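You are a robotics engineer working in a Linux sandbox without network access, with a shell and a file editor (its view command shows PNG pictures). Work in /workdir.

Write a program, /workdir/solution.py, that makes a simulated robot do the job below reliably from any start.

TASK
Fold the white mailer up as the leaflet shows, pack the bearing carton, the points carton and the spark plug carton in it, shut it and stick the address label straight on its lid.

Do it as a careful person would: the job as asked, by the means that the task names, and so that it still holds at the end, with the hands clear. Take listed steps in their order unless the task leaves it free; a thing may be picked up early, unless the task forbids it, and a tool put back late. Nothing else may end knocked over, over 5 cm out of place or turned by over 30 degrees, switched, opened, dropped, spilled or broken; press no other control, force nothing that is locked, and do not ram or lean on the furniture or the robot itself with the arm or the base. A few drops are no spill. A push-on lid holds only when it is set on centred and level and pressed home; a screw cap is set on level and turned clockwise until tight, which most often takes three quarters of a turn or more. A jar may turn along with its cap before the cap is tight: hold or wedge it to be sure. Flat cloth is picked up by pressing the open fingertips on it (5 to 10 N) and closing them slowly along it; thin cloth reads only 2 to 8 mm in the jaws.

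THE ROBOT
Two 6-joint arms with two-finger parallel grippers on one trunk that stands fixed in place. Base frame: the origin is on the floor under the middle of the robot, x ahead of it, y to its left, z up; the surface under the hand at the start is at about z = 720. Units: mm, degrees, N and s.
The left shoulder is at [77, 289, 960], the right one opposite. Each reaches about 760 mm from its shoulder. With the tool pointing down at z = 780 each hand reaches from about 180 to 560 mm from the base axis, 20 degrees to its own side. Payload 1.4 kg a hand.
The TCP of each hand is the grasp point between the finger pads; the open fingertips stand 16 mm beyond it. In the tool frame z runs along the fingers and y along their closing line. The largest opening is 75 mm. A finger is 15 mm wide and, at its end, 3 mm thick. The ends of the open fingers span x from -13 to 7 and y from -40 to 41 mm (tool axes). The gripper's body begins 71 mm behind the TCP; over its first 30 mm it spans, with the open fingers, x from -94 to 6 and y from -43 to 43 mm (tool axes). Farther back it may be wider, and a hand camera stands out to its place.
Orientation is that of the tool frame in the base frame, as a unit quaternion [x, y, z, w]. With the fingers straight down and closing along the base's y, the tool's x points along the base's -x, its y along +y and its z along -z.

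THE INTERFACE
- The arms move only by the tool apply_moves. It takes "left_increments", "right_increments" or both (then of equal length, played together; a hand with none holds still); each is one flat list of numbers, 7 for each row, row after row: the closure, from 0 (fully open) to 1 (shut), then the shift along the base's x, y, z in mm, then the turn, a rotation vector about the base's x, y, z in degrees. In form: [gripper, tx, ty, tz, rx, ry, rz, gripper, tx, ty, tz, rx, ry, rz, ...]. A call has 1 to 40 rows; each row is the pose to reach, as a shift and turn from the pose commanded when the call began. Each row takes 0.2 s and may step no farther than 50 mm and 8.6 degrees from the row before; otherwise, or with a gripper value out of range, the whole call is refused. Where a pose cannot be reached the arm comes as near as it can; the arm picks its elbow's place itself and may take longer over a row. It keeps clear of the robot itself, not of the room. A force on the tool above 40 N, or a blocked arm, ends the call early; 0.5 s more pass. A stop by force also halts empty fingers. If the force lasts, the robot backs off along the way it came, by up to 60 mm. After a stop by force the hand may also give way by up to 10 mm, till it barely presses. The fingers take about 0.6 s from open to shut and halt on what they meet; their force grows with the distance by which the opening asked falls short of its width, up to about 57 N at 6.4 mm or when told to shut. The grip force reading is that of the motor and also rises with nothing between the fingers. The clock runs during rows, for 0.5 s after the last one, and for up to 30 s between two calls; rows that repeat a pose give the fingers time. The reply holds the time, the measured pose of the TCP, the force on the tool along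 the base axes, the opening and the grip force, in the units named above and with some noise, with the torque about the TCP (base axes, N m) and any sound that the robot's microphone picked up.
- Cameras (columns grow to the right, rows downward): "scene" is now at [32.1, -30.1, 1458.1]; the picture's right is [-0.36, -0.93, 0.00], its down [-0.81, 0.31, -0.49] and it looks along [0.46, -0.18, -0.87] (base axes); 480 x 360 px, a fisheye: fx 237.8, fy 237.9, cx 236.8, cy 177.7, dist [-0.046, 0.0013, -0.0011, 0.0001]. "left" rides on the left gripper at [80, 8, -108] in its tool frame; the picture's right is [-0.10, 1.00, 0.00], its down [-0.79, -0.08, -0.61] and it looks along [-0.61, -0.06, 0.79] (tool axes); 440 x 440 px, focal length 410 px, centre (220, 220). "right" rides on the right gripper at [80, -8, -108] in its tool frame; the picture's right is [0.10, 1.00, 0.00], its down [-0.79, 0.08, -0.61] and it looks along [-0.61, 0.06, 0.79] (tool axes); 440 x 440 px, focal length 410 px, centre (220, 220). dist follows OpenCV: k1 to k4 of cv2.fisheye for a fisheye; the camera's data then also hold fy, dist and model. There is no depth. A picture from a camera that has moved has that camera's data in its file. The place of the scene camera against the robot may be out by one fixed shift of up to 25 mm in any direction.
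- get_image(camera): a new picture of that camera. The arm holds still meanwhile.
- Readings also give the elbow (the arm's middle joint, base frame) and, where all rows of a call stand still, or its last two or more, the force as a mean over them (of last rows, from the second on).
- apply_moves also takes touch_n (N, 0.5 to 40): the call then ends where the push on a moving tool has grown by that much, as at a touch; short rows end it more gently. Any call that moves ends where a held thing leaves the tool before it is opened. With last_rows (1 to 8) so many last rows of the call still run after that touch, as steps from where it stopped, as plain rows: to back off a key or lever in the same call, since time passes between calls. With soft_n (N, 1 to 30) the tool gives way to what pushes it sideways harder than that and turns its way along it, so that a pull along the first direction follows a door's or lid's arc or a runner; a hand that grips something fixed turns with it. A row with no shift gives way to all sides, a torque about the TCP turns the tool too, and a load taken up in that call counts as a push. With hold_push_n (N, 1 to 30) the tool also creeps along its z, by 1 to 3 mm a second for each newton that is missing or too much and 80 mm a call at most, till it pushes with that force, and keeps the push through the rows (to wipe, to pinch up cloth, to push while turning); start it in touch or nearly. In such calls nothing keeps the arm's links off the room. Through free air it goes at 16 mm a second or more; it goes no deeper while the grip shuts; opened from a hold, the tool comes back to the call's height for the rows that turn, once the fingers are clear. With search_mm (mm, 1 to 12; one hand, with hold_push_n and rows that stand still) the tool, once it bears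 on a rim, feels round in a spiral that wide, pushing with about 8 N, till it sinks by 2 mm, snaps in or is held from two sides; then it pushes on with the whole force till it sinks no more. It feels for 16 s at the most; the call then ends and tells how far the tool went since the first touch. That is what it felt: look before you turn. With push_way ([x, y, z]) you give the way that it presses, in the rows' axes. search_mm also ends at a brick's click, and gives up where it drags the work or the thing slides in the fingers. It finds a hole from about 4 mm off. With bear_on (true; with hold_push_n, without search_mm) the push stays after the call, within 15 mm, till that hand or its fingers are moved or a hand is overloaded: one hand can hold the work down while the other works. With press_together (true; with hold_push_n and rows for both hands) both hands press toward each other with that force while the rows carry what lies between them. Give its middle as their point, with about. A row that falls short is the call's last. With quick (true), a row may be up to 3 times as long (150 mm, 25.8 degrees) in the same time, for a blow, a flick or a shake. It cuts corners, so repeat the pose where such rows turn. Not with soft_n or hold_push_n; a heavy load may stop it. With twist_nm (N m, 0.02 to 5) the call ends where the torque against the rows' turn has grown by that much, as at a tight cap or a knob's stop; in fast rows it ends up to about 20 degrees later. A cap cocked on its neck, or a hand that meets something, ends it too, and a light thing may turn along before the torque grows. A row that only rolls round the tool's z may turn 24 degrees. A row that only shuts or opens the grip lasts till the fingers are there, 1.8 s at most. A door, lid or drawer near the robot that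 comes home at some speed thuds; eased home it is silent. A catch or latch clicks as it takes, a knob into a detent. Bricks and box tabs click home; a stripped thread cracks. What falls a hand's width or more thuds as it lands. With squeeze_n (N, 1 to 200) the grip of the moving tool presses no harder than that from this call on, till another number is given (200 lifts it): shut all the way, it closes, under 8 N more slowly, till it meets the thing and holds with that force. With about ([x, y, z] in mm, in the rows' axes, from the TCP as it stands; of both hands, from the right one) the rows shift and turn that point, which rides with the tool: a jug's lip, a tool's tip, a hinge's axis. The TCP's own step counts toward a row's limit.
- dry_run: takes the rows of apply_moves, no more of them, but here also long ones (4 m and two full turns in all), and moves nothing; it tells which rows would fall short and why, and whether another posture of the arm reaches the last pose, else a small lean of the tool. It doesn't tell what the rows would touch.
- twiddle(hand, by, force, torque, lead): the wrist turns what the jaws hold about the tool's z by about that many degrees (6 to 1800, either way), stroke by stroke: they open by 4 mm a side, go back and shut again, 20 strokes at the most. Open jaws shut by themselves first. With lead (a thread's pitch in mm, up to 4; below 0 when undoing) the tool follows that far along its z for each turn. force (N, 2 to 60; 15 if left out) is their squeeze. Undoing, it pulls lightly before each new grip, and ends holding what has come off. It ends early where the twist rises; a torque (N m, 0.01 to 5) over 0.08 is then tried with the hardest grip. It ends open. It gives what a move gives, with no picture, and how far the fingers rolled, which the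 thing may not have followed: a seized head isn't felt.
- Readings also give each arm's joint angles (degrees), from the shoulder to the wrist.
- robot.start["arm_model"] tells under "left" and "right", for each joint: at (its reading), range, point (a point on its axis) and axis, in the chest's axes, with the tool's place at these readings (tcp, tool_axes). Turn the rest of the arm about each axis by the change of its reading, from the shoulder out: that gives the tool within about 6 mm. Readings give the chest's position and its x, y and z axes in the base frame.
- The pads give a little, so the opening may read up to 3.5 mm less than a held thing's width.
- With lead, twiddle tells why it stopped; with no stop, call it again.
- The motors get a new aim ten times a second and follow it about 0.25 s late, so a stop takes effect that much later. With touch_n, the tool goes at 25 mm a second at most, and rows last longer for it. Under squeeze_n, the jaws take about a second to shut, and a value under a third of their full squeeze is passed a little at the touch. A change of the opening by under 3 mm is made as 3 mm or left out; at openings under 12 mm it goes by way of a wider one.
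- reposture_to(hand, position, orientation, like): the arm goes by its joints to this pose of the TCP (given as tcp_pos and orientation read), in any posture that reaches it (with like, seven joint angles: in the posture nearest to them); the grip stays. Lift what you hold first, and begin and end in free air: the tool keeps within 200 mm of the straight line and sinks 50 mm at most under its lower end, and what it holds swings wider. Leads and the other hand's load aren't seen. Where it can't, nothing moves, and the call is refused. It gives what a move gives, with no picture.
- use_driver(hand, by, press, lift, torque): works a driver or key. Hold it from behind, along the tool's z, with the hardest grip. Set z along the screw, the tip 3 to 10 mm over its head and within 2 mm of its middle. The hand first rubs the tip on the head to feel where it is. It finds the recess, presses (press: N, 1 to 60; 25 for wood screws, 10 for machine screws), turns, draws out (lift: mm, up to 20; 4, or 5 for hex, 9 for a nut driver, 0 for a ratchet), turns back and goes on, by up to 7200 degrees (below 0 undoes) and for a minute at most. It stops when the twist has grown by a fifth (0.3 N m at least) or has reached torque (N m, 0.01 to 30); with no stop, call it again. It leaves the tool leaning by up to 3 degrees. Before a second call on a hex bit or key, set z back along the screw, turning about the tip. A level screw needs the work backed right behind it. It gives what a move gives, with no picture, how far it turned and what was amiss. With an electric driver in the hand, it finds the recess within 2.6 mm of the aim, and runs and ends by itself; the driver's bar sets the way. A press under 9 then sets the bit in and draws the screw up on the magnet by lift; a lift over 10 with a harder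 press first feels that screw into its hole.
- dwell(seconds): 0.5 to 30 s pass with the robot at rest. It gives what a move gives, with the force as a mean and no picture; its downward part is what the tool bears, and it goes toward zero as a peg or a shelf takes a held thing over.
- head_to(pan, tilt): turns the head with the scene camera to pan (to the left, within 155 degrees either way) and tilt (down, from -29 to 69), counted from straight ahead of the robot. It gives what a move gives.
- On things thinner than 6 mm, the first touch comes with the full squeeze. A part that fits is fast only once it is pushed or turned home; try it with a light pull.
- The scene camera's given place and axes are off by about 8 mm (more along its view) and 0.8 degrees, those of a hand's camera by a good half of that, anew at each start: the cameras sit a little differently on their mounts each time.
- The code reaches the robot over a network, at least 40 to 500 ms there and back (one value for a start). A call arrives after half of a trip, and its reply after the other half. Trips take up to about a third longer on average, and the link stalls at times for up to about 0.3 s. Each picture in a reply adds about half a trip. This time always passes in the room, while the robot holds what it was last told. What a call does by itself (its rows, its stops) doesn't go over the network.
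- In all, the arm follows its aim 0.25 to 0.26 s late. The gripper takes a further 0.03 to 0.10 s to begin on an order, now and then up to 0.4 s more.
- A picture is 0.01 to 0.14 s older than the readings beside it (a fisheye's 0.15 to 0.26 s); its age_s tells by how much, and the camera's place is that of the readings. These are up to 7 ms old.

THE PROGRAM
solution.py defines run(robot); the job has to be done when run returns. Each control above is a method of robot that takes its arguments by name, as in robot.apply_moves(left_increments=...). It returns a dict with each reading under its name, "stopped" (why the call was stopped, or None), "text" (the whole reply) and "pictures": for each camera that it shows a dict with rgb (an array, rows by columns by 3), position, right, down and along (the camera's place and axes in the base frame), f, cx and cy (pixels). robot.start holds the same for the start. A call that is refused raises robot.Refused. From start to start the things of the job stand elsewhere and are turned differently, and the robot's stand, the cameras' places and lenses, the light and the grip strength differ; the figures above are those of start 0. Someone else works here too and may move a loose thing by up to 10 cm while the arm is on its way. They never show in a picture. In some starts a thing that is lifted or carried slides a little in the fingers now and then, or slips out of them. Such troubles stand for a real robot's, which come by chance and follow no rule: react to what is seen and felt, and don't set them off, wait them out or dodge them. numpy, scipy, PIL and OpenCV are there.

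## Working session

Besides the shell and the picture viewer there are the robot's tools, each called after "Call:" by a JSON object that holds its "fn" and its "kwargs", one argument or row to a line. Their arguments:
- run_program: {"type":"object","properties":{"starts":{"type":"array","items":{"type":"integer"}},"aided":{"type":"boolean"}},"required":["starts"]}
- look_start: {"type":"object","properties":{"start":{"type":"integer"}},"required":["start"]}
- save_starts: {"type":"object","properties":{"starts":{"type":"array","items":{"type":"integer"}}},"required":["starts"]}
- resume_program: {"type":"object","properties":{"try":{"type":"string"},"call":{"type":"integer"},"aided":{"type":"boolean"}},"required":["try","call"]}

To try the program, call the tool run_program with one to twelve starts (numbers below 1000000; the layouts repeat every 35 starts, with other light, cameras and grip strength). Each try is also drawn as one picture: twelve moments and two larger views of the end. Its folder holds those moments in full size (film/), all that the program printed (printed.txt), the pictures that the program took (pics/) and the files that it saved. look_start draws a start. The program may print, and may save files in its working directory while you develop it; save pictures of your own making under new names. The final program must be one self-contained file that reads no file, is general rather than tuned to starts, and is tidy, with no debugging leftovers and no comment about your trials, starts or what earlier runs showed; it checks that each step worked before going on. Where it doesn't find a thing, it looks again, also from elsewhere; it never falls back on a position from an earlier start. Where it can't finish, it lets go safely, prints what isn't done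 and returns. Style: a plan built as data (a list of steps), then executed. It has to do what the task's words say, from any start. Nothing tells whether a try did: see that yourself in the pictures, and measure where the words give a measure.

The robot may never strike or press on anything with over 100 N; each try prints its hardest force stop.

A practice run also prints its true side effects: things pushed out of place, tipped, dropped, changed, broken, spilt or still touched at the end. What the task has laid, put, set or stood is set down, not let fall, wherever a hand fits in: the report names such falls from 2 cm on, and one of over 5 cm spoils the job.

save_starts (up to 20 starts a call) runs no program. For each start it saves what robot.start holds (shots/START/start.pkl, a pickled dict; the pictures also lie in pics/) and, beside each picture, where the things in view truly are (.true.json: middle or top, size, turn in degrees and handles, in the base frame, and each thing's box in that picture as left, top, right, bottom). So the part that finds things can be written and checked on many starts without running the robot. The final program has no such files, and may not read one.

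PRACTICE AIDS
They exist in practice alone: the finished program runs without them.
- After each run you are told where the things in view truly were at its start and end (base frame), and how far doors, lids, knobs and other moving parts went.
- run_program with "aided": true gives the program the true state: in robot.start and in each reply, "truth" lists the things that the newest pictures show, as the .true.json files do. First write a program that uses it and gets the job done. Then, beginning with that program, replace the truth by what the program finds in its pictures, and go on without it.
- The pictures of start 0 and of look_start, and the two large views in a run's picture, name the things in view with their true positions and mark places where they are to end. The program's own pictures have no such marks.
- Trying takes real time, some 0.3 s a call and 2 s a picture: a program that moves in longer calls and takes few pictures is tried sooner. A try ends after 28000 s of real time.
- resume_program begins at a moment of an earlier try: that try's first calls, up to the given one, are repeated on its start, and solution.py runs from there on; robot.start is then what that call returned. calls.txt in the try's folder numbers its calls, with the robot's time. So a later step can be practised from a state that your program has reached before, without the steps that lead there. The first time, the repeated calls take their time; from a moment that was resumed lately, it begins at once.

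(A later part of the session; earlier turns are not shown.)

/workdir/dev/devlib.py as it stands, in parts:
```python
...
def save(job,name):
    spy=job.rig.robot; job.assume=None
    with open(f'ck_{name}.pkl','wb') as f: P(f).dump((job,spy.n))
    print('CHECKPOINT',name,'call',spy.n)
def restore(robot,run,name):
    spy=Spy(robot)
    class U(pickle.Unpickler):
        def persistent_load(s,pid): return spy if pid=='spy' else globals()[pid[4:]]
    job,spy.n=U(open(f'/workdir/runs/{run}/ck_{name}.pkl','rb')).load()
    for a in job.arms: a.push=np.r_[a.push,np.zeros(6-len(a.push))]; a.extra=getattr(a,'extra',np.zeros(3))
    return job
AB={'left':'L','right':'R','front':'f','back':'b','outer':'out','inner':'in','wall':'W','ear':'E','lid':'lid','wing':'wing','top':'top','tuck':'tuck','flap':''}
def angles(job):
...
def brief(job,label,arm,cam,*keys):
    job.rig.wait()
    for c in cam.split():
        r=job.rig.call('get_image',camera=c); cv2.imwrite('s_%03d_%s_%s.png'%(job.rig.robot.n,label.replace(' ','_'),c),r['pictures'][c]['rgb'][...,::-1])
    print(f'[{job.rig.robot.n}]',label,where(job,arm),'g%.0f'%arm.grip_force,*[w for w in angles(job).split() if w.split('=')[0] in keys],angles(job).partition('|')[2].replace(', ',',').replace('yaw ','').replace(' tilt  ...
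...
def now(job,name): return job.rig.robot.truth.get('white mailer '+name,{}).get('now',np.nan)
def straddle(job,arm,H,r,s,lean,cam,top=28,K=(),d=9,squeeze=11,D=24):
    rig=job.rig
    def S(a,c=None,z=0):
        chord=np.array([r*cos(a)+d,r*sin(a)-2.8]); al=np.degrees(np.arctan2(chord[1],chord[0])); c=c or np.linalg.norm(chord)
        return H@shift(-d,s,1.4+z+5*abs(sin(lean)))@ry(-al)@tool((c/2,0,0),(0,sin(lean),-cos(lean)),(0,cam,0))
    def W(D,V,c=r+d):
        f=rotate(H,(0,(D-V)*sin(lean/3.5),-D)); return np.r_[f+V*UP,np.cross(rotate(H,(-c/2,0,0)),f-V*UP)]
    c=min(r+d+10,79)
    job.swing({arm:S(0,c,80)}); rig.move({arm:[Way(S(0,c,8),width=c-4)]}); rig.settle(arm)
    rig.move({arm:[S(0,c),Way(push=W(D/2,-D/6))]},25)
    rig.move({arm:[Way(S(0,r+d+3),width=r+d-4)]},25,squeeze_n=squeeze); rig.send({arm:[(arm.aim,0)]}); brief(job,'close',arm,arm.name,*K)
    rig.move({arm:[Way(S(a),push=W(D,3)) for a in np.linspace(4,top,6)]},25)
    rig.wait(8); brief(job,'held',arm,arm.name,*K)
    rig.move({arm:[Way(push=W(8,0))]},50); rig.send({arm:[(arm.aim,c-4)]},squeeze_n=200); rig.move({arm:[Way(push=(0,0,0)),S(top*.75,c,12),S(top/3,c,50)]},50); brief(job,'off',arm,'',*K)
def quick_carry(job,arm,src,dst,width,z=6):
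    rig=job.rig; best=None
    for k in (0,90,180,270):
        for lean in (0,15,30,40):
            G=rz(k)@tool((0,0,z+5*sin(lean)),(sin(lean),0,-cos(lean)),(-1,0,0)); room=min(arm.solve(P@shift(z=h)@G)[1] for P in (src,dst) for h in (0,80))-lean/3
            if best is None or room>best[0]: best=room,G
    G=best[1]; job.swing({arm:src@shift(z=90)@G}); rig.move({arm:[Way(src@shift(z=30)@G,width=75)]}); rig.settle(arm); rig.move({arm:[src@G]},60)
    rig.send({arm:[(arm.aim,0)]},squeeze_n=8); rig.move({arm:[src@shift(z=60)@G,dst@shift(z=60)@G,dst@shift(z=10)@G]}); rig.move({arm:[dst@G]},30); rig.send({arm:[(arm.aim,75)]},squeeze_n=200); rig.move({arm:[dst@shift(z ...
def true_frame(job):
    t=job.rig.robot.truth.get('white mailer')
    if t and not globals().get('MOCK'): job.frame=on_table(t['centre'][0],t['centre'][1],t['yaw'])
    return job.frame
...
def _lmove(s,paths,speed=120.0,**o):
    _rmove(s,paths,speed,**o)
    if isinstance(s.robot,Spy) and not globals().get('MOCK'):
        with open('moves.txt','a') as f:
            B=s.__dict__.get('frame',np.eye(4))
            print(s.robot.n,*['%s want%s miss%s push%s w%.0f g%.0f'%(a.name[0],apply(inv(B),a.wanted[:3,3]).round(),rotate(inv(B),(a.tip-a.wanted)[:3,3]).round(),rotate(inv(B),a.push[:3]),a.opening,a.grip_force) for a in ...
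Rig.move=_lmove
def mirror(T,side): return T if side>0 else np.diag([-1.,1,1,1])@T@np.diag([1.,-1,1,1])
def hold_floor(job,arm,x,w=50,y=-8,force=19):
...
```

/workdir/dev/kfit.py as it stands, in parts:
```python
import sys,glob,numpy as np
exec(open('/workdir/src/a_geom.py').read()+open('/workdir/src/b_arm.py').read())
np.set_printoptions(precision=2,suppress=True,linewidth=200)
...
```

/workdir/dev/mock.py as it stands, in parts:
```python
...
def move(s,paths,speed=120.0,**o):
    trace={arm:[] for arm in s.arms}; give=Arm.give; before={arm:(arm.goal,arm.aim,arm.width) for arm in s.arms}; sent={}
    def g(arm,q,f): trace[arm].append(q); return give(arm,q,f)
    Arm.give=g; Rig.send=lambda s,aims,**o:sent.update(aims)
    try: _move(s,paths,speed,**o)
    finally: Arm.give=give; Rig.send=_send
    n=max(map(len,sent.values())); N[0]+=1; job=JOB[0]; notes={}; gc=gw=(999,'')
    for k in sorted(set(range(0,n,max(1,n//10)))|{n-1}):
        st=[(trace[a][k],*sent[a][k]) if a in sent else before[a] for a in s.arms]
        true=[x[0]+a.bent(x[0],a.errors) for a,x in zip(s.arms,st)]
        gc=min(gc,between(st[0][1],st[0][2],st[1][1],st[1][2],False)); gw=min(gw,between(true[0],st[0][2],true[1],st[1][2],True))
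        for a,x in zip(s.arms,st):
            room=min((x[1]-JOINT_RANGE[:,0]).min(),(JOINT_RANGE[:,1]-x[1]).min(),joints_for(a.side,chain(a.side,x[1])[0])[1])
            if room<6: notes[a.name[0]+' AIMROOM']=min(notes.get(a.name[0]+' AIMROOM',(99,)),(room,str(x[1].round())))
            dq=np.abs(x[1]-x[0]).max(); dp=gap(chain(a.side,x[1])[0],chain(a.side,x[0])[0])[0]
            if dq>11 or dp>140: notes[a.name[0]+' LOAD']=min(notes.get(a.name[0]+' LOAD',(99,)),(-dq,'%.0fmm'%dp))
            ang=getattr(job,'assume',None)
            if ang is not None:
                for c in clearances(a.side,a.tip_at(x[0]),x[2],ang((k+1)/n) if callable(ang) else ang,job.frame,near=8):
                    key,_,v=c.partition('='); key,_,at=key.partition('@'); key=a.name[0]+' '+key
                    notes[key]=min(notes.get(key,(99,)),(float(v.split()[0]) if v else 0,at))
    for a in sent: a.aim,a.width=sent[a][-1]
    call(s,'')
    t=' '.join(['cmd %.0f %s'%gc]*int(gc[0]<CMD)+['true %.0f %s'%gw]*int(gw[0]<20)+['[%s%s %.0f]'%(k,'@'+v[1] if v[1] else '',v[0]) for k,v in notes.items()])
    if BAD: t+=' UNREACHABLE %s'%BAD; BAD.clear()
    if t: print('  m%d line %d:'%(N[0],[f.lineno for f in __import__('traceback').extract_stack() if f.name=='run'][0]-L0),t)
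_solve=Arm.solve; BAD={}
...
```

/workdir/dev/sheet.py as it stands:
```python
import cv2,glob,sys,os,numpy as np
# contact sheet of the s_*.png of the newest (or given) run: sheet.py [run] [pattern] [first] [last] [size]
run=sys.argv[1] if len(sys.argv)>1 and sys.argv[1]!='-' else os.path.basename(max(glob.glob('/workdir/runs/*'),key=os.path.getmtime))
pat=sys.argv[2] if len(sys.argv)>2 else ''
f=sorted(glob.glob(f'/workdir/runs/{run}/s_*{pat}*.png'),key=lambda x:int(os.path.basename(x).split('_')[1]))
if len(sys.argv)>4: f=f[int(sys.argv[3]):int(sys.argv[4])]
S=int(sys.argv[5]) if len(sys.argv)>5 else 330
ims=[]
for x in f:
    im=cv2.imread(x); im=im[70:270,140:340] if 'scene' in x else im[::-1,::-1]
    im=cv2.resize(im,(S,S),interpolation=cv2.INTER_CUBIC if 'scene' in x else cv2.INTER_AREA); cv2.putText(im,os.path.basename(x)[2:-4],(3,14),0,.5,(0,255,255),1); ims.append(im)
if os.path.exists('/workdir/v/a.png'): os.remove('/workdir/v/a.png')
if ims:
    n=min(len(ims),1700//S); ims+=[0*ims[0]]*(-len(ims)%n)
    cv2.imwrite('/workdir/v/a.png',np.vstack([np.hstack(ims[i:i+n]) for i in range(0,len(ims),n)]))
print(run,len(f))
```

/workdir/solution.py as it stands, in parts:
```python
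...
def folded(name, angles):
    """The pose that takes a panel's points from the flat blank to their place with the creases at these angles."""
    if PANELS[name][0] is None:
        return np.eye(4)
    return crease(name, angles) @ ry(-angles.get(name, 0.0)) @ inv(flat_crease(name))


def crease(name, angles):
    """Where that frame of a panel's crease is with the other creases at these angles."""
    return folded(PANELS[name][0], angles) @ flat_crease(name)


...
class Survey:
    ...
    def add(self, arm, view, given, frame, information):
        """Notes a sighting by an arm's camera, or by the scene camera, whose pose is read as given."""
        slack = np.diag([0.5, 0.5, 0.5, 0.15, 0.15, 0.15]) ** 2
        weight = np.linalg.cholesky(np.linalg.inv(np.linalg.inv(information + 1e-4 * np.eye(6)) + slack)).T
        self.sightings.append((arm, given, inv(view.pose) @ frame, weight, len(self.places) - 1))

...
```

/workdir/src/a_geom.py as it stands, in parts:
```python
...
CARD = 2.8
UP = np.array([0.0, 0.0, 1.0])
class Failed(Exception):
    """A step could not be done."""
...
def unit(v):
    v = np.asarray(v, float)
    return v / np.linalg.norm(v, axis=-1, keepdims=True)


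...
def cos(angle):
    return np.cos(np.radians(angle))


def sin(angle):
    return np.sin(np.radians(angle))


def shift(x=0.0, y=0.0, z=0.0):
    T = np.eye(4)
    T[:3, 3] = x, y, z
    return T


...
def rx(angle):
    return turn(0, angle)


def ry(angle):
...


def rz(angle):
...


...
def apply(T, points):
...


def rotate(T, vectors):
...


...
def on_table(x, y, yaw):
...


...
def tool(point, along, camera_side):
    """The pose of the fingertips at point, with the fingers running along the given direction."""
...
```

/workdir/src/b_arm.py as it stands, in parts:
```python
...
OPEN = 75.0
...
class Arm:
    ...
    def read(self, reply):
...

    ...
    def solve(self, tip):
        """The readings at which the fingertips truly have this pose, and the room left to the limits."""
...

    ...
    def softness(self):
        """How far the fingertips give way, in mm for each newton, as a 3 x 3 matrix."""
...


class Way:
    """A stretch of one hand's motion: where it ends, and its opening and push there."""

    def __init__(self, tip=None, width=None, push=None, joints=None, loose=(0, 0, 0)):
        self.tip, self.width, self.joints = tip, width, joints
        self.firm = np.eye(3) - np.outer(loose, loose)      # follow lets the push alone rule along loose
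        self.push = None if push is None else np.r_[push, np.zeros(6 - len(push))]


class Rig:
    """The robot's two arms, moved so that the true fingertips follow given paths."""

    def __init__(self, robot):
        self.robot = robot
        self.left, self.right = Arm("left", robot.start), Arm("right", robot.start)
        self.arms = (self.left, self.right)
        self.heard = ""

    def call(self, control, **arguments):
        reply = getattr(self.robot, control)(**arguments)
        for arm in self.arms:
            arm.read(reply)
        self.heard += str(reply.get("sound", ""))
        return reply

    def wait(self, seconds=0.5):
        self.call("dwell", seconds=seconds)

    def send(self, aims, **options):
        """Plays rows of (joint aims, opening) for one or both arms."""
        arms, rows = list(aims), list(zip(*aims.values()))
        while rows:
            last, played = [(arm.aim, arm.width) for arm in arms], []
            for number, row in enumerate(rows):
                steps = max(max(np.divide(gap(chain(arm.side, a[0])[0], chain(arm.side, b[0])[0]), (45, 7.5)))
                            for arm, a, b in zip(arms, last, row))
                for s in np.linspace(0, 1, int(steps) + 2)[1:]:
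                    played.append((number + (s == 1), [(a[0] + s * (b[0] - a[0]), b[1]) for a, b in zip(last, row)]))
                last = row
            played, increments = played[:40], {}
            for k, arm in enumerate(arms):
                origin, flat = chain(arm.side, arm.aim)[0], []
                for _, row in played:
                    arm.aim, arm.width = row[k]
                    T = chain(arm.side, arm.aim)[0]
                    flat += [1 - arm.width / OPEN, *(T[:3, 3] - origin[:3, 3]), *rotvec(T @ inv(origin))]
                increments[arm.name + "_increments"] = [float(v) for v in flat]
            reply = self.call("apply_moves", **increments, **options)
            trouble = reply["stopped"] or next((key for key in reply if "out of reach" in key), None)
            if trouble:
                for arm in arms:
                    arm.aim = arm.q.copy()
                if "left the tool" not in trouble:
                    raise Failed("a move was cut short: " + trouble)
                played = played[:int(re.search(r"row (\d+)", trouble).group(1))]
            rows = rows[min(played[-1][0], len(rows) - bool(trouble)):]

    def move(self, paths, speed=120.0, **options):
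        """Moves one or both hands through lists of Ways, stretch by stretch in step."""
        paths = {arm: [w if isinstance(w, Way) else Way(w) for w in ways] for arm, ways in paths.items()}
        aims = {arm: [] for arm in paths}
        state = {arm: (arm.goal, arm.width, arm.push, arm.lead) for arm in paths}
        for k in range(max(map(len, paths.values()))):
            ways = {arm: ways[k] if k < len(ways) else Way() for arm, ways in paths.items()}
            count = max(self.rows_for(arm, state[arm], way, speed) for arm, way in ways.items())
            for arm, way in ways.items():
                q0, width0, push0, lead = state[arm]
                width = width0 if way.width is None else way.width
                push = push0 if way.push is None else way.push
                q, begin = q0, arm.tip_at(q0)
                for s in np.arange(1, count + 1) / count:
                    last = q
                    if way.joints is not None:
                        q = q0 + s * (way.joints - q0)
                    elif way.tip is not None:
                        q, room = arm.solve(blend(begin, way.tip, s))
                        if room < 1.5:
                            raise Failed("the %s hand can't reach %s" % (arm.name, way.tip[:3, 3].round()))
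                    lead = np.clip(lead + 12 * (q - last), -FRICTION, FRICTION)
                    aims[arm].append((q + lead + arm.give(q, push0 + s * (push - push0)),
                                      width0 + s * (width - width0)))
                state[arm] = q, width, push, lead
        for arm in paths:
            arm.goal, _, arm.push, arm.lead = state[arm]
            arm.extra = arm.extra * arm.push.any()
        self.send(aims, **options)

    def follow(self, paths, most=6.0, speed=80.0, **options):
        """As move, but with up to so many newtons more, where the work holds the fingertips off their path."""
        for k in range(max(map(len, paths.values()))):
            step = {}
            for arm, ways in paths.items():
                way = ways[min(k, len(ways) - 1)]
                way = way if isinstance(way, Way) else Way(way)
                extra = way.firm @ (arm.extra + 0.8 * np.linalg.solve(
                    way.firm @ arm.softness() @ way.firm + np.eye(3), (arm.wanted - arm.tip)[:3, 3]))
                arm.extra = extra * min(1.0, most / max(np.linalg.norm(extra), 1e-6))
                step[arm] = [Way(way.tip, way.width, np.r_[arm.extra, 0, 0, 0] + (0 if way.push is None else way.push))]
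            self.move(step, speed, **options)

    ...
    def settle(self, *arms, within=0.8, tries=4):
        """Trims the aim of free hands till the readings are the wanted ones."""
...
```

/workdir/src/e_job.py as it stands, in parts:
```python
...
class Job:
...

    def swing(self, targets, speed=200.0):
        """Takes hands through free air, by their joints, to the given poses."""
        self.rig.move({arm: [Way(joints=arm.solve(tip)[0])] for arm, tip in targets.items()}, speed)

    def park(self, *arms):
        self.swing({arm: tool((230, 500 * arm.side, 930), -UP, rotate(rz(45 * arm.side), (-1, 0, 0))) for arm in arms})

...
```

```bash
cd /workdir; python3 - <<'E'
import re
p='src/b_arm.py'; s=open(p).read()
old=s[s.index("class Way:"):s.index("class Rig:")]
new='''class Way:
    """A stretch of one hand's motion: where it ends, and its opening and push there.

    Along the direction loose, Rig.follow lets the push alone rule.
    """

    def __init__(self, tip=None, width=None, push=None, joints=None, loose=(0, 0, 0)):
        self.tip, self.width, self.joints, self.loose = tip, width, joints, np.array(loose, float)
        self.push = None if push is None else np.r_[push, np.zeros(6 - len(push))]

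    def placed(self, frame, side):
        """This Way, given in frame, in the base frame; for side -1 its mirror image."""
        T = frame @ np.diag([side, 1, 1, 1])
        tip = None if self.tip is None else T @ self.tip @ np.diag([1, side, 1, 1])
        push = None if self.push is None else np.r_[rotate(T, self.push[:3]), side * rotate(T, self.push[3:])]
        return Way(tip, self.width, push, self.joints, rotate(T, self.loose))


def as_way(step):
    return step if isinstance(step, Way) else Way(step)


SLACK = Way(push=(0, 0, 0))


'''
s=s.replace(old,new)
s=s.replace("paths = {arm: [w if isinstance(w, Way) else Way(w) for w in ways] for arm, ways in paths.items()}","paths = {arm: list(map(as_way, ways)) for arm, ways in paths.items()}")
old=s[s.index("                way = ways[min(k, len(ways) - 1)]"):s.index("                arm.extra = extra * min(")]
new='''                way = as_way(ways[min(k, len(ways) - 1)])
                firm = np.eye(3) - np.outer(way.loose, way.loose)
                extra = firm @ (arm.extra + 0.8 * np.linalg.solve(
                    firm @ arm.softness() @ firm + np.eye(3), (arm.wanted - arm.tip)[:3, 3]))
'''
s=s.replace(old,new)
old=s[s.index("            if trouble:\n                for arm in arms:"):s.index("            rows = rows[min(played")]
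new='''            if trouble:
                self.resume(arms)
                if "left the tool" not in trouble:
                    raise Failed("a move was cut short: " + trouble)
                played = played[:int(re.search(r"row (\\d+)", trouble).group(1))]
'''
s=s.replace(old,new)
s=s.replace('''    def move(self, paths, speed=120.0, **options):''','''    def resume(self, moving):
        """A stop makes both arms slack; the one that stood still takes up its push again."""
        held = {arm: [(arm.aim, arm.width)] for arm in self.arms if arm not in moving}
        for arm in self.arms:
            arm.aim = arm.q.copy()
        if held:
            self.send(held)

    def grip(self, arm, width, squeeze=200):
        self.send({arm: [(arm.aim, width)]}, squeeze_n=squeeze)

    def swing(self, targets, speed=200.0):
        """Takes hands through free air, by their joints, to the given poses."""
        self.move({arm: [Way(width=way.width, joints=arm.solve(way.tip)[0])]
                   for arm, way in zip(targets, map(as_way, targets.values()))}, speed)

    def move(self, paths, speed=120.0, **options):''')
open(p,'w').write(s)

p='src/e_job.py'; s=open(p).read()
old=s[s.index("    def swing(self"):s.index("    def park(self")]
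new='''    # Paths at the mailer are given in its frame and as for the left hand; the right hand mirrors them.

    def placed(self, paths):
        return {arm: [as_way(way).placed(self.frame, arm.side) for way in ways] for arm, ways in paths.items()}

    def move(self, arm, *ways, **options):
        self.rig.move(self.placed({arm: ways}), **options)

    def follow(self, arm, *ways, **options):
        self.rig.follow(self.placed({arm: ways}), **options)

    def swing(self, arm, way):
        self.rig.swing({arm: self.placed({arm: [way]})[arm][0]})

    def draw_back(self, arm, distance, **options):
        self.rig.move({arm: [SLACK, arm.wanted @ shift(z=-distance)]}, **options)

'''
s=s.replace(old,new).replace("self.swing({arm: tool((230","self.rig.swing({arm: tool((230")
open(p,'w').write(s)

p='src/a_geom.py'; s=open(p).read()
s=s.rstrip('\n')+'''


def heading(azimuth, dip, roll):
    """The fingers point toward azimuth and dip below level; at roll 0 the camera is over them."""
    return rz(azimuth) @ ry(90 + dip) @ rz(180 + roll)


def by_finger(T, toward, width):
    """The pose at which one finger, the one farthest toward the given way, has its tip where T has its origin."""
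    return T @ shift(0, -np.sign(T[:3, 1] @ toward) * (width / 2 + 2), 0)


def steps(first, last, step):
    """Even steps, none longer than step, from just after first to last."""
    return np.linspace(first, last, int(abs(last - first) / step - 1e-9) + 2)[1:]


'''
open(p,'w').write(s)

p='dev/devlib.py'; s=open(p).read()
a=s.index("def straddle("); b=s.index("def quick_carry(")
s=s[:a]+s[b:]
s=s.replace("job.swing({arm:src@shift(z=90)@G})","rig.swing({arm:src@shift(z=90)@G})")
s=s[:s.index("def mirror(T,side)")]
s=s.replace("B=s.__dict__.get('frame',np.eye(4))","B=JOBS[0].frame if JOBS and JOBS[0].frame is not None else np.eye(4)")
s=s.replace("    return job\nAB=","    JOBS[:]=[job]\n    return job\nJOBS=[]\nAB=")
open(p,'w').write(s)
E
cat > dev/build.sh <<'E'
#!/bin/bash
cd /workdir; cat src/*.py dev/devlib.py dev/shape.py $1 | sed -E 's/^( *)#@ /\1/' > solution.py; python3 -m py_compile solution.py
E
cat > src/f_fold.py <<'E'
# ---------------------------------------------------------------- folding

OUT, BACK = np.array([-1.0, 0, 0]), np.array([0, 1.0, 0])


def prise(job, arm, panel, reach, along, lean, camera, angle, squeeze, press):
    """Lifts a panel's edge off the table: one finger stands behind its crease, the other closes on its edge."""
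    hinge, behind = crease(panel, {}), 9
    span = min(reach + behind + 10, OPEN + 4)

    def pose(a, span=None, height=0):
        chord = np.array([reach * cos(a) + behind, reach * sin(a) - CARD])
        return (hinge @ shift(-behind, along, CARD / 2 + height + 5 * abs(sin(lean)))
                @ ry(-np.degrees(np.arctan2(chord[1], chord[0])))
                @ tool(((span or np.linalg.norm(chord)) / 2, 0, 0), (0, sin(lean), -cos(lean)), (0, camera, 0)))

    def push(down, lift):
        standing = rotate(hinge, (0, (down - lift) * sin(lean / 3.5), -down))
        return np.r_[standing + lift * UP, np.cross(rotate(hinge, (-(reach + behind) / 2, 0, 0)), standing - lift * UP)]

    job.swing(arm, Way(pose(0, span, 80), span - 4))
    job.move(arm, pose(0, span, 8))
    job.rig.settle(arm)
    job.move(arm, pose(0, span), Way(push=push(press / 1.6, -press / 5.5)), speed=25)
    job.move(arm, Way(pose(0, reach + behind + 3), reach + behind - 4), speed=25, squeeze_n=squeeze)
    job.rig.grip(arm, 0, squeeze)
    job.move(arm, *[Way(pose(a), push=push(press, 3)) for a in steps(0, angle, 6)], speed=25)
    job.rig.wait(8)
    #@ brief(job,'prised',arm,'','fW','Llidwing')
    job.move(arm, Way(push=push(8, 0)), speed=50)
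    job.rig.grip(arm, span - 4)
    job.move(arm, SLACK, pose(angle * 0.75, span, 12), pose(angle / 3, span, 60), speed=50)


def hold_down(job, arm, point, width, lean, force=19):
    """Holds the mailer down at a point of its floor with a hand whose fingers run down along lean."""
    along = np.r_[lean, -np.sqrt(1 - np.dot(lean, lean))]
    aside = -unit(np.r_[lean, 0])
    pose = lambda height, back=0: tool(np.r_[point, height] + back * aside, along, aside)
    job.swing(arm, Way(pose(100, 20), width))
    job.move(arm, pose(55), pose(14, -6))
    job.rig.settle(arm)
    job.move(arm, pose(5), Way(push=force * np.r_[0.4 * along[:2], -1]), speed=40)
    return lambda: job.move(arm, SLACK, pose(55), pose(110, 45))


def fold_front(job, top=163):
    arm, hinge = job.left, crease("front", {})
    #@ job.assume={}
    prise(job, arm, "front", 61, -45, 0, -1, 28, squeeze=11, press=26)

    def fork(a, out=0, height=0):
        tilt = np.interp(a, (15, 70), (30, 14))
        along = unit((-sin(tilt), np.clip((a - 20) / 160, 0, 0.5), -cos(tilt)))
        point = apply(ry(-a), (61, -45, -1.4)) + 11 * along if a < 90 - tilt else apply(ry(-a), (50, -45, -1.4))
        return hinge @ by_finger(tool(point + [out, 0, height], along, (0, -1, 0)), (1, 0, 0), 24)

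    inward = lambda a, force: rotate(hinge @ ry(-a), force * UP)
    release = hold_down(job, job.right, (-38, 55), OPEN, (sin(42), 0))
    job.move(arm, Way(fork(11, 16, 60), 24), fork(11, 16))
    job.rig.settle(arm)
    job.move(arm, fork(11), Way(fork(20), push=inward(20, 3.5)), speed=30)
    #@ job.assume=lambda s:{'front':20+s*(top-20)}; TOUCH.add('front')
    job.follow(arm, *[Way(fork(a), push=inward(a, np.interp(a, (20, 140), (3.5, 5.5)))) for a in steps(20, top, 12)], most=4)
    #@ brief(job,'front',arm,'left','fW')
    job.rig.wait(10)
    #@ job.assume=lambda s:{'front':top-s*(top-80)}
    job.move(arm, *[Way(fork(a), push=(0, 0, 0)) for a in steps(top, 80, 12)], speed=60)
    #@ job.assume={'front':93}
    job.move(arm, fork(80, height=70))
    release()
    #@ brief(job,'front done',arm,'scene','fW')


def fold_back(job, top=163):
    """The back wall has no free edge, so it is raised by the lid's left wing."""
    arm, helper = job.left, job.right
    #@ job.assume={'front':93}; TOUCH.update(['left wing','lid']); K=('fW','bW','lid','Llidwing')
    prise(job, arm, "left wing", 52.2, -186, -38, 1, 40, squeeze=8, press=18)
    #@ brief(job,'wing',arm,'',*K); true_frame(job)

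    def angles(a):
        return {"back": a, "left wing": np.interp(a, (0, 45, 90, 125), (28, 22, 10, -12)),
                "lid": np.interp(a, (0, 15, 45, 60, 138, 165), (0, 11, 11, 7, 7, -28))}

    def jaws(a, point, dip, skew, width):
        """The jaws round the wing, with the lower finger's tip at a point of the lid's frame."""
        lid = folded("lid", angles(a))
        along = rotate(lid, (cos(skew) * cos(dip), sin(skew), -cos(skew) * sin(dip)))
        normal = rotate(lid, (sin(dip), 0, cos(dip)))
        return by_finger(tool(apply(lid, point), along, np.cross(along, normal)), -normal, width - 3)

    def fork(a):
        x, y, z, dip, skew, width = (np.interp(a, (4, 15, 35, 56), values) for values in (
            (-92, -90, -90, -90), (198, 196, 190, 184), (-6, -4, -3, -2), (38, 32, 24, 22), (20, 15, 0, -22), (28, 22, 16, 14)))
        return Way(jaws(a, (x, y, z), dip, skew, width), width, rotate(rx(a), 2.8 * UP))

    pinch = lambda a, dip=None: jaws(a, (-90, 184, -1), angles(a)["left wing"] if dip is None else dip, -22, 3)

    def raised(a):
        radial = rotate(rx(a + 4), BACK)
        return Way(pinch(a), 0, rotate(rx(a + 4), 3.2 * UP) - np.interp(a, (56, 75, 95), (0, 2, 11)) * radial, loose=radial)

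    def lowered(a, share=1.0, dip=None):
        return Way(pinch(a, dip), 0, share * np.array([0, -0.8, -np.interp(a, (100, 138), (11, 7))]), loose=UP)

    release = hold_down(job, helper, (5, -9), OPEN, (0, sin(43)))
    #@ job.assume={'front':93,'left wing':14}
    entry = [jaws(0, (x, y, z), dip, 20, 30) for x, y, z, dip in (
        (-156, 184, 2.5, 50), (-134, 186, 2.5, 48), (-122, 188, 2.5, 46), (-114, 190, 3, 42), (-106, 193, 4, 40),
        (-99, 196, 5, 38), (-94, 198, 6, 38))]
    job.swing(arm, Way(shift(z=60) @ entry[0], 30))
    job.move(arm, shift(z=3) @ entry[0])
    job.rig.settle(arm)
    job.move(arm, *entry[:2], speed=30)
    #@ brief(job,'under',arm,'left',*K); job.assume=None
    job.follow(arm, *entry[2:], speed=40)
    #@ job.assume=lambda s:{'front':93,**angles(56*s)}
    job.follow(arm, *map(fork, [*steps(0, 16, 4), *steps(16, 56, 7)]), most=5)
    #@ job.assume={'front':93,**angles(56)}
    job.move(arm, Way(pinch(56), 8), speed=40)
    job.rig.grip(arm, 0, 30)
    arm.extra = np.zeros(3)
    #@ brief(job,'pinch',arm,'',*K); job.assume=lambda s:{'front':93,**angles(56+44*s)}
    job.follow(arm, *map(raised, steps(56, 100, 7.5)), most=2)
    #@ job.assume={'front':93,**angles(100)}
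    job.move(helper, SLACK, *[shift(*point) @ heading(90, 47, 0) for point in ((5, -10, 15), (5, -50, 70), (-190, -70, 130))])
    #@ job.assume=lambda s:{'front':93,**angles(100+38*s)}
    job.follow(arm, *map(lowered, steps(100, 138, 6.5)), most=2)
    #@ brief(job,'138',arm,'',*K); job.assume={'front':93,**angles(138)}

    def presser(a, force=0, height=0):
        point = apply(folded("back", {"back": a}), (-45, 61.5 + 46, -1 - height))
        return Way(tool(point, (sin(35), -0.15, -cos(35)), OUT), 0, force * unit((0, -0.5 * sin(a), -1)))

    job.move(helper, shift(-70, 0, 60) @ presser(138, height=40).tip, presser(138, height=25))
    job.move(helper, presser(138, 5), speed=40)
    #@ job.assume=lambda s:{'front':93,**angles(138+(top-138)*s)}; TOUCH.add('back')
    job.rig.follow(job.placed({arm: [Way(pinch(a), push=(0, 0, np.interp(a, (138, 155), (-4, 2)))) for a in steps(138, top, 5)],
                               helper: [presser(a, 11) for a in steps(138, top, 5)]}), most=6)
    job.rig.wait(10)
    #@ brief(job,'pressed',helper,'scene',*K); job.assume=lambda s:{'front':93,**angles(top+(138-top)*s)}
    job.rig.move(job.placed({arm: [lowered(138)], helper: [presser(138)]}), speed=40)
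    #@ job.assume={'front':93,**angles(138)}
    job.move(helper, presser(138, height=25), shift(-170, 0, 80) @ presser(138, height=25).tip)
    #@ job.assume=lambda s:{'front':93,**angles(138-48*s)}
    job.move(arm, lowered(125, 0.7, -8), lowered(110, 0.5, -4), lowered(100, 0.3, -2), lowered(92, 0.2, 0), speed=60)
    #@ brief(job,'returned',arm,'',*K); job.assume={'front':93,'back':92}
    job.move(arm, SLACK)
    job.rig.grip(arm, 26)
    job.draw_back(arm, 75, speed=60)
    #@ brief(job,'back done',arm,'scene',*K)


E
cat > dev/x.py <<'E'
def run(robot):
    job=restore(robot,'008_start18','cal')
    rig,L,R=job.rig,job.left,job.right
    quick_carry(job,L,on_table(612,225,66),on_table(400,440,40),52); save(job,'clear')
    fold_front(job); true_frame(job); save(job,'F')
    fold_back(job); true_frame(job); save(job,'FB'); print(angles(job))
E
sed -i "s/f.name=='run'\]\[0\]-L0/f.filename=='solution.py' and f.name not in ('move','follow','swing','draw_back','<lambda>')][-1]/" dev/mock.py
dev/build.sh dev/x.py && python3 dev/mock.py
```

```text
  m11 line 832: [l LOAD@75mm -12]
-- prised
  m14 line 845: cmd 38 plate/plate true 14 plate/f1
  m15 line 846: cmd 27 plate/plate true 0 f1/f1
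  m16 line 848: cmd 27 plate/plate true 0 f1/f1
  m17 line 865: true 4 f1/f1
  m19 line 869: cmd 37 plate/plate true 1 plate/f1 [r front:f1@48 4]
-- front
  m20 line 873: true 2 plate/plate [r front:f1@48 4]
  m22 line 876: cmd 34 plate/plate
-- front done
  m23 line 826: cmd 36 plate/plate
-- prised
  m29 line 837: cmd 43 link/plate
-- wing
  m31 line 846: [r front:f1@73 1]
  m32 line 848: [r front:f1@68 -0]
  m33 line 917: [r front:f1@68 -0]
  m34 line 918: [r front:f1@68 -0]
  m35 line 920: [r front:f1@68 -0]
-- under
  m37 line 924: [r front:f1@68 -0] [l left wing:f1@52 -1] [l left wing:plate@73 4]
  m38 line 926: [l left wing:f1@59 -1] [r front:f1@68 -0]
-- pinch
  m39 line 930: [r front:f1@68 -0] [l left wing:f2@26 -1] [l left wing:f1@27 -1]
  m40 line 932: cmd 24 plate/plate [l left wing:f2@52 -1] [r front:f1@27 -1] [r front:f2@51 -1] [r lid:f2@73 4] [r front:plate@73 -1] [r left front ear:f1@71 -1] [r table -9] [r floor:f1@24 -1] [r left front ear:plate@73 1] [r left front ear:f2@64 -0] [r AIMROOM@[  44.   -4.  162.  -16.  119. -142.] -24] [r ROOM -30] UNREACHABLE {'right': (-28, [45.0, -3.0, 161.0, -17.0, 119.0, -141.0])}
  m41 line 934: [l left wing:f1@23 -1] [r AIMROOM@[  44.   -4.  162.  -16.  119. -142.] -24] [r ROOM -30]
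-- 138
  m42 line 941: [r AIMROOM@[  44.   -1.  156.  -10.  117. -136.] -18] [r ROOM -25] UNREACHABLE {'right': (1, [39.0, 8.0, 131.0, 19.0, 105.0, -112.0])}
  m43 line 942: [r back:f1@-0 3] [r back:f2@-0 -1]
  m44 line 944: [l left wing:f2@43 -1] [l left front ear:f2@42 2]
-- pressed
  m45 line 948: [l left front ear:f2@42 4]
  m47 line 952: [l left wing:f1@22 -1]
-- returned
  m48 line 954: [l left wing:f1@34 -1]
  m49 line 956: [l left wing:f1@32 -1]
-- back done
```

```bash
cd /workdir; python3 - <<'E'
p='src/f_fold.py'; s=open(p).read()
s=s.replace("return lambda: job.move(arm, SLACK, pose(55), pose(110, 45))","return lambda: job.move(arm, SLACK, pose(20, 3), pose(70, 40), pose(120, 55), shift(x=-150) @ pose(130, 55))")
s=s.replace('''    release = hold_down(job, job.right, (-38, 55), OPEN, (sin(42), 0))
    job.move(arm, Way(fork(11, 16, 60), 24), fork(11, 16))
''','''    job.move(arm, Way(fork(11, 16, 60), 24))
    release = hold_down(job, job.right, (-46, 55), OPEN, (sin(46), 0))
    job.move(arm, fork(11, 16))
''').replace("np.clip((a - 20) / 160, 0, 0.5)","np.clip((a - 20) / 160, 0, 0.7)")
s=s.replace("(5, -9), OPEN","(5, -3), OPEN")
s=s.replace('''    job.move(helper, SLACK, *[shift(*point) @ heading(90, 47, 0) for point in ((5, -10, 15), (5, -50, 70), (-190, -70, 130))])
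''','''    release()
''').replace("steps(56, 100, 7.5)","steps(56, 95, 7)").replace("angles(56+44*s)","angles(56+39*s)").replace("angles(100)}","angles(95)}").replace("steps(100, 138, 6.5)","steps(95, 138, 6.5)").replace("angles(100+38*s)","angles(95+43*s)")
s=s.replace("(0, 11, 11, 7, 7, -28)","(0, 11, 11, 7, 7, -33)")
s=s.replace('''    job.move(helper, shift(-70, 0, 60) @ presser(138, height=40).tip, presser(138, height=25))
''','''    job.swing(helper, Way(shift(-110, 0, 60) @ presser(138, height=40).tip, 0))
    job.move(helper, presser(138, height=25))
''')
open(p,'w').write(s)
E
dev/build.sh dev/x.py && python3 dev/mock.py 35| grep -v '^--' | sed -E 's/\[l left wing:f[12]@[0-9]+ -?[0-9]\]//g'
```

```text
  m11 line 832: [l LOAD@75mm -12]
  m20 line 870: [r front:f1@51 3]
  m21 line 874: [r front:f1@55 2]
  m32 line 846: [r front:plate@78 6]
  m33 line 848: [r front:plate@78 0]
  m34 line 918: [r front:plate@78 0]
  m35 line 919: [r front:plate@78 0]
  m36 line 921: [r front:plate@78 0]
  m38 line 925: [r front:plate@78 0]  [l left wing:plate@73 4]
  m39 line 927:  [r front:plate@78 0]
  m40 line 931: [r front:plate@78 0] 
  m41 line 933:  [r front:plate@78 0] [r front:f1@66 3]
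  m42 line 935:  [r tuck:f1@49 -1] [r right wing:f1@-0 4]
  m45 line 944: [r back:f1@-0 3] [r back:f2@-0 -1]
  m46 line 946: 
  m49 line 954: 
  m50 line 956: 
  m51 line 958: 
```

```bash
cd /workdir; sed -i 's/shift(x=-150) @ pose(130, 55)/shift(x=-210) @ pose(130, 55)/' src/f_fold.py; dev/build.sh dev/x.py && python3 dev/mock.py 35| grep -v '^--' | sed -E 's/\[l left wing:f[12]@[0-9]+ -?[0-9]\]//g' | tail -7
```

```text
  m42 line 935: 
  m45 line 944: [r back:f1@-0 3] [r back:f2@-0 -1]
  m46 line 946: 
  m49 line 954: 
  m50 line 956: 
  m51 line 958: 
```

Call:
{"fn": "resume_program", "kwargs": {
  "try": "008_start18",
  "call": 66,
  "aided": true
}}

```text
start 18: the program ran to its end; ended at 466 s after 174 calls; force stops 0; side effects: none; picture: runs/046_start18/film.png
truly, at the start (base frame, mm): white mailer middle [434.0, 31.0, 721.0], turned -88.0 degrees; bearing carton middle [612.0, 225.0, 729.0], turned 66.0 degrees; white mailer inside top [438.0, 31.0, 723.0], turned -88.0 degrees; points carton middle [446.0, -271.0, 730.0], turned -70.0 degrees; spark plug carton middle [565.0, 334.0, 732.0], turned -166.0 degrees; address label middle [598.0, -321.0, 795.0], turned -72.0 degrees; white mailer right front ear middle [347.0, -100.0, 721.0], turned to -0.0 degrees (shut 90.0, open 0.0); white mailer front wall middle [342.0, 28.0, 721.0], turned to 0.0 degrees (shut 90.0, open 0.0); white mailer right outer wall middle [438.0, -103.0, 721.0], turned to 0.0 degrees (shut 90.0, open 0.0); white mailer right wall top middle [439.0, -137.0, 721.0], turned to 0.0 degrees (shut 90.0, open 0.0); white mailer right inner wall middle [440.0, -171.0, 721.0], turned to 0.0 degrees (shut 90.0, open 0.0); white mailer left front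 ear middle [339.0, 155.0, 721.0], turned to -0.0 degrees (shut 90.0, open 0.0); white mailer right back ear middle [529.0, -94.0, 721.0], turned to 0.0 degrees (shut 90.0, open 0.0); white mailer left inner wall middle [428.0, 232.0, 721.0], turned to 0.0 degrees (shut 90.0, open 0.0); white mailer back wall middle [526.0, 33.0, 721.0], turned to -0.0 degrees (shut 90.0, open 0.0); white mailer left outer wall middle [430.0, 164.0, 721.0], turned to 0.0 degrees (shut 90.0, open 0.0)
truly, at the end (base frame, mm): white mailer middle [450.0, 32.0, 721.0], turned -89.0 degrees; bearing carton middle [395.0, 443.0, 729.0], turned 40.0 degrees; white mailer inside top [454.0, 32.0, 723.0], turned -89.0 degrees; points carton middle [446.0, -271.0, 730.0], turned -70.0 degrees; spark plug carton middle [565.0, 334.0, 732.0], turned -166.0 degrees; address label middle [598.0, -321.0, 795.0], turned -72.0 degrees; white mailer left lid wing middle [508.0, 147.0, 843.0], turned to 2.4 degrees (shut 90.0, open 0.0); white mailer right lid wing middle [513.0, -82.0, 843.0], turned to 0.0 degrees (shut 90.0, open 0.0); white mailer left back ear middle [524.0, 155.0, 752.0], turned to -36.6 degrees (shut 90.0, open 0.0); white mailer right inner wall middle [453.0, -169.0, 722.0], turned to 0.0 degrees (shut 90.0, open 0.0); white mailer right back ear middle [528.0, -89.0, 752.0], turned to -36.7 degrees (shut 90.0, open 0.0); white mailer right wall top middle [453.0, -136.0, 722.0], turned to 0.0 degrees (shut 90.0, open 0.0); white mailer left inner wall middle [447.0, 233.0, 722.0], turned to -0.0 degrees (shut 90.0, open 0.0); white mailer left wall top middle [448.0, 200.0, 722.0], turned to 0.0 degrees (shut 90.0, open 0.0); white mailer left outer wall middle [448.0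, 166.0, 722.0], turned to 0.6 degrees (shut 90.0, open 0.0); white mailer right outer wall middle [452.0, -102.0, 722.0], turned to 0.0 degrees (shut 90.0, open 0.0)
truly, parts that move: white mailer right front ear turns from 90 (shut) to 0 (open) degrees: -0 at the start, -72.5 to -0 on the way, -40.6 at the end; white mailer front wall turns from 90 (shut) to 0 (open) degrees: 0 at the start, 0 to 159.2 on the way, 92.2 at the end; white mailer right outer wall turns from 90 (shut) to 0 (open) degrees: 0 at the start, 0 to 0.1 on the way, 0 at the end; white mailer right wall top turns from 90 (shut) to 0 (open) degrees: 0 at the start, 0 to 0 on the way, 0 at the end; white mailer right inner wall turns from 90 (shut) to 0 (open) degrees: 0 at the start, 0 to 0 on the way, 0 at the end; white mailer left front ear turns from 90 (shut) to 0 (open) degrees: -0 at the start, -72.5 to -0 on the way, -40.6 at the end; white mailer right back ear turns from 90 (shut) to 0 (open) degrees: 0 at the start, -69.3 to 0 on the way, -36.7 at the end; white mailer left inner wall turns from 90 (shut) to 0 (open) degrees: 0 at the start, 0 to 0 on the way, -0 at the end
CHECKPOINT clear call 82
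[98] prised l [-48.1 -83.3  17.6] F[-1.9 -0.7 26.5] w63 g10 fW=27  [433,30,721] -88
[137] front l [-23.5  -2.5  36.8] F[-0.4 -6.2 14.4] w24 g1 fW=151  [436,32,721] -89
[143] front done l [-46.5 -57.1 124.5] F[ 0.1 -0.2 -1.1] w24 g0 fW=95  [436,32,722] -89
CHECKPOINT F call 143
[159] prised l [-108.8  191.8   25.2] F[-1.2 -4.2 15.9] w46 g6  [439,35,722] -89
[163] wing l [-119.6  182.8   61.3] F[ 1.7  3.3 -0.6] w68 g0 bW=0 lid=0  [439,35,722] -89
[187] under l [-123.4  190.9   20. ] F[-0.5 -2.2  1. ] w30 g0 bW=0 fW=101 Llidwing=16 lid=0  [438,35,722] -89
[205] pinch l [-90.6 123.6 113.1] F[-0.4 -0.7 -0. ] w2 g30 bW=56 fW=95 Llidwing=19 lid=7  [439,34,721] -89
[220] 138 l [-87.4 -38.5  83. ] F[-2.4 -2.6  9. ] w3 g29 bW=140 fW=92 Llidwing=-10 lid=7  [445,33,721] -89
[231] pressed r [46.2 21.7 19.9] F[ 2.4  3.2 14.6] w0 g43 bW=160 fW=92 Llidwing=-9 lid=-24  [447,32,721] -90
[235] returned l [-88.6  48.1 128. ] F[ 0.  -3.   4.3] w2 g29 Llidwing=3 lid=-9  [451,29,724] -91 tilt 1
[240] back done l [-161.9   45.5  150.5] F[ 1.  -1.6  0.3] w26 g0 Llidwing=2  [450,32,721] -89
CHECKPOINT FB call 240
LbE=-37 LinW=0 Llidwing=2 LoutW=1 LWtop=0 RbE=-37 RinW=0 Rlidwing=0 RoutW=0 RWtop=0 | [450, 32, 721] yaw -89 tilt 0
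```

```bash
cd /workdir; python3 dev/sheet.py - '' 0 20 400; sed -n '18,34p' runs/046_start18/moves.txt
```

```text
046_start18 5
114 l want[ -45. -120.    9.] miss[-9. -5. -3.] push[0. 0. 0.] w24 g0
123 l want[ -45. -102.   18.] miss[-1. -2. -2.] push[-0.   1.2  3.3] w24 g2
124 l want[-44. -97.  28.] miss[-5. -1. -1.] push[0.  2.2 3.3] w24 g2
125 l want[-43. -90.  38.] miss[-7. -3. -4.] push[0.5 2.9 3. ] w24 g3
126 l want[-43. -80.  45.] miss[-7.  1. -1.] push[1.  3.5 3.2] w24 g2
127 l want[-42. -70.  51.] miss[-7.  4. -0.] push[1.7 3.9 2.5] w24 g2
128 l want[-45. -58.  54.] miss[-1. -1. -2.] push[2.4 3.7 1.9] w24 g2
129 l want[-45. -48.  55.] miss[ 0. -3. -2.] push[2.4 3.9 1.3] w24 g2
130 l want[-45. -38.  54.] miss[ 1. -3.  0.] push[2.3 4.2 0.5] w24 g2
131 l want[-45. -28.  50.] miss[5. 2. 2.] push[ 2.2  4.4 -0.8] w24 g2
132 l want[-45. -19.  45.] miss[6. 2. 3.] push[ 1.7  3.9 -1.8] w24 g1
133 l want[-45. -11.  38.] miss[10.  1.  6.] push[ 1.1  3.3 -3. ] w24 g2
134 l want[-45.  -5.  30.] miss[16. -3. 13.] push[ 0.2  2.6 -4.2] w24 g1
135 l want[-45.  -1.  21.] miss[23. -4. 19.] push[-0.7  2.7 -7. ] w24 g1
139 l want[-45. -58.  54.] miss[ 0. -1. -3.] push[0. 0. 0.] w24 g0
140 l want[-45. -58. 124.] miss[1. 3. 2.] push[0. 0. 0.] w24 g0
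141 r want[311.  55. 130.] miss[2. 2. 0.] push[0. 0. 0.] w75 g0
```

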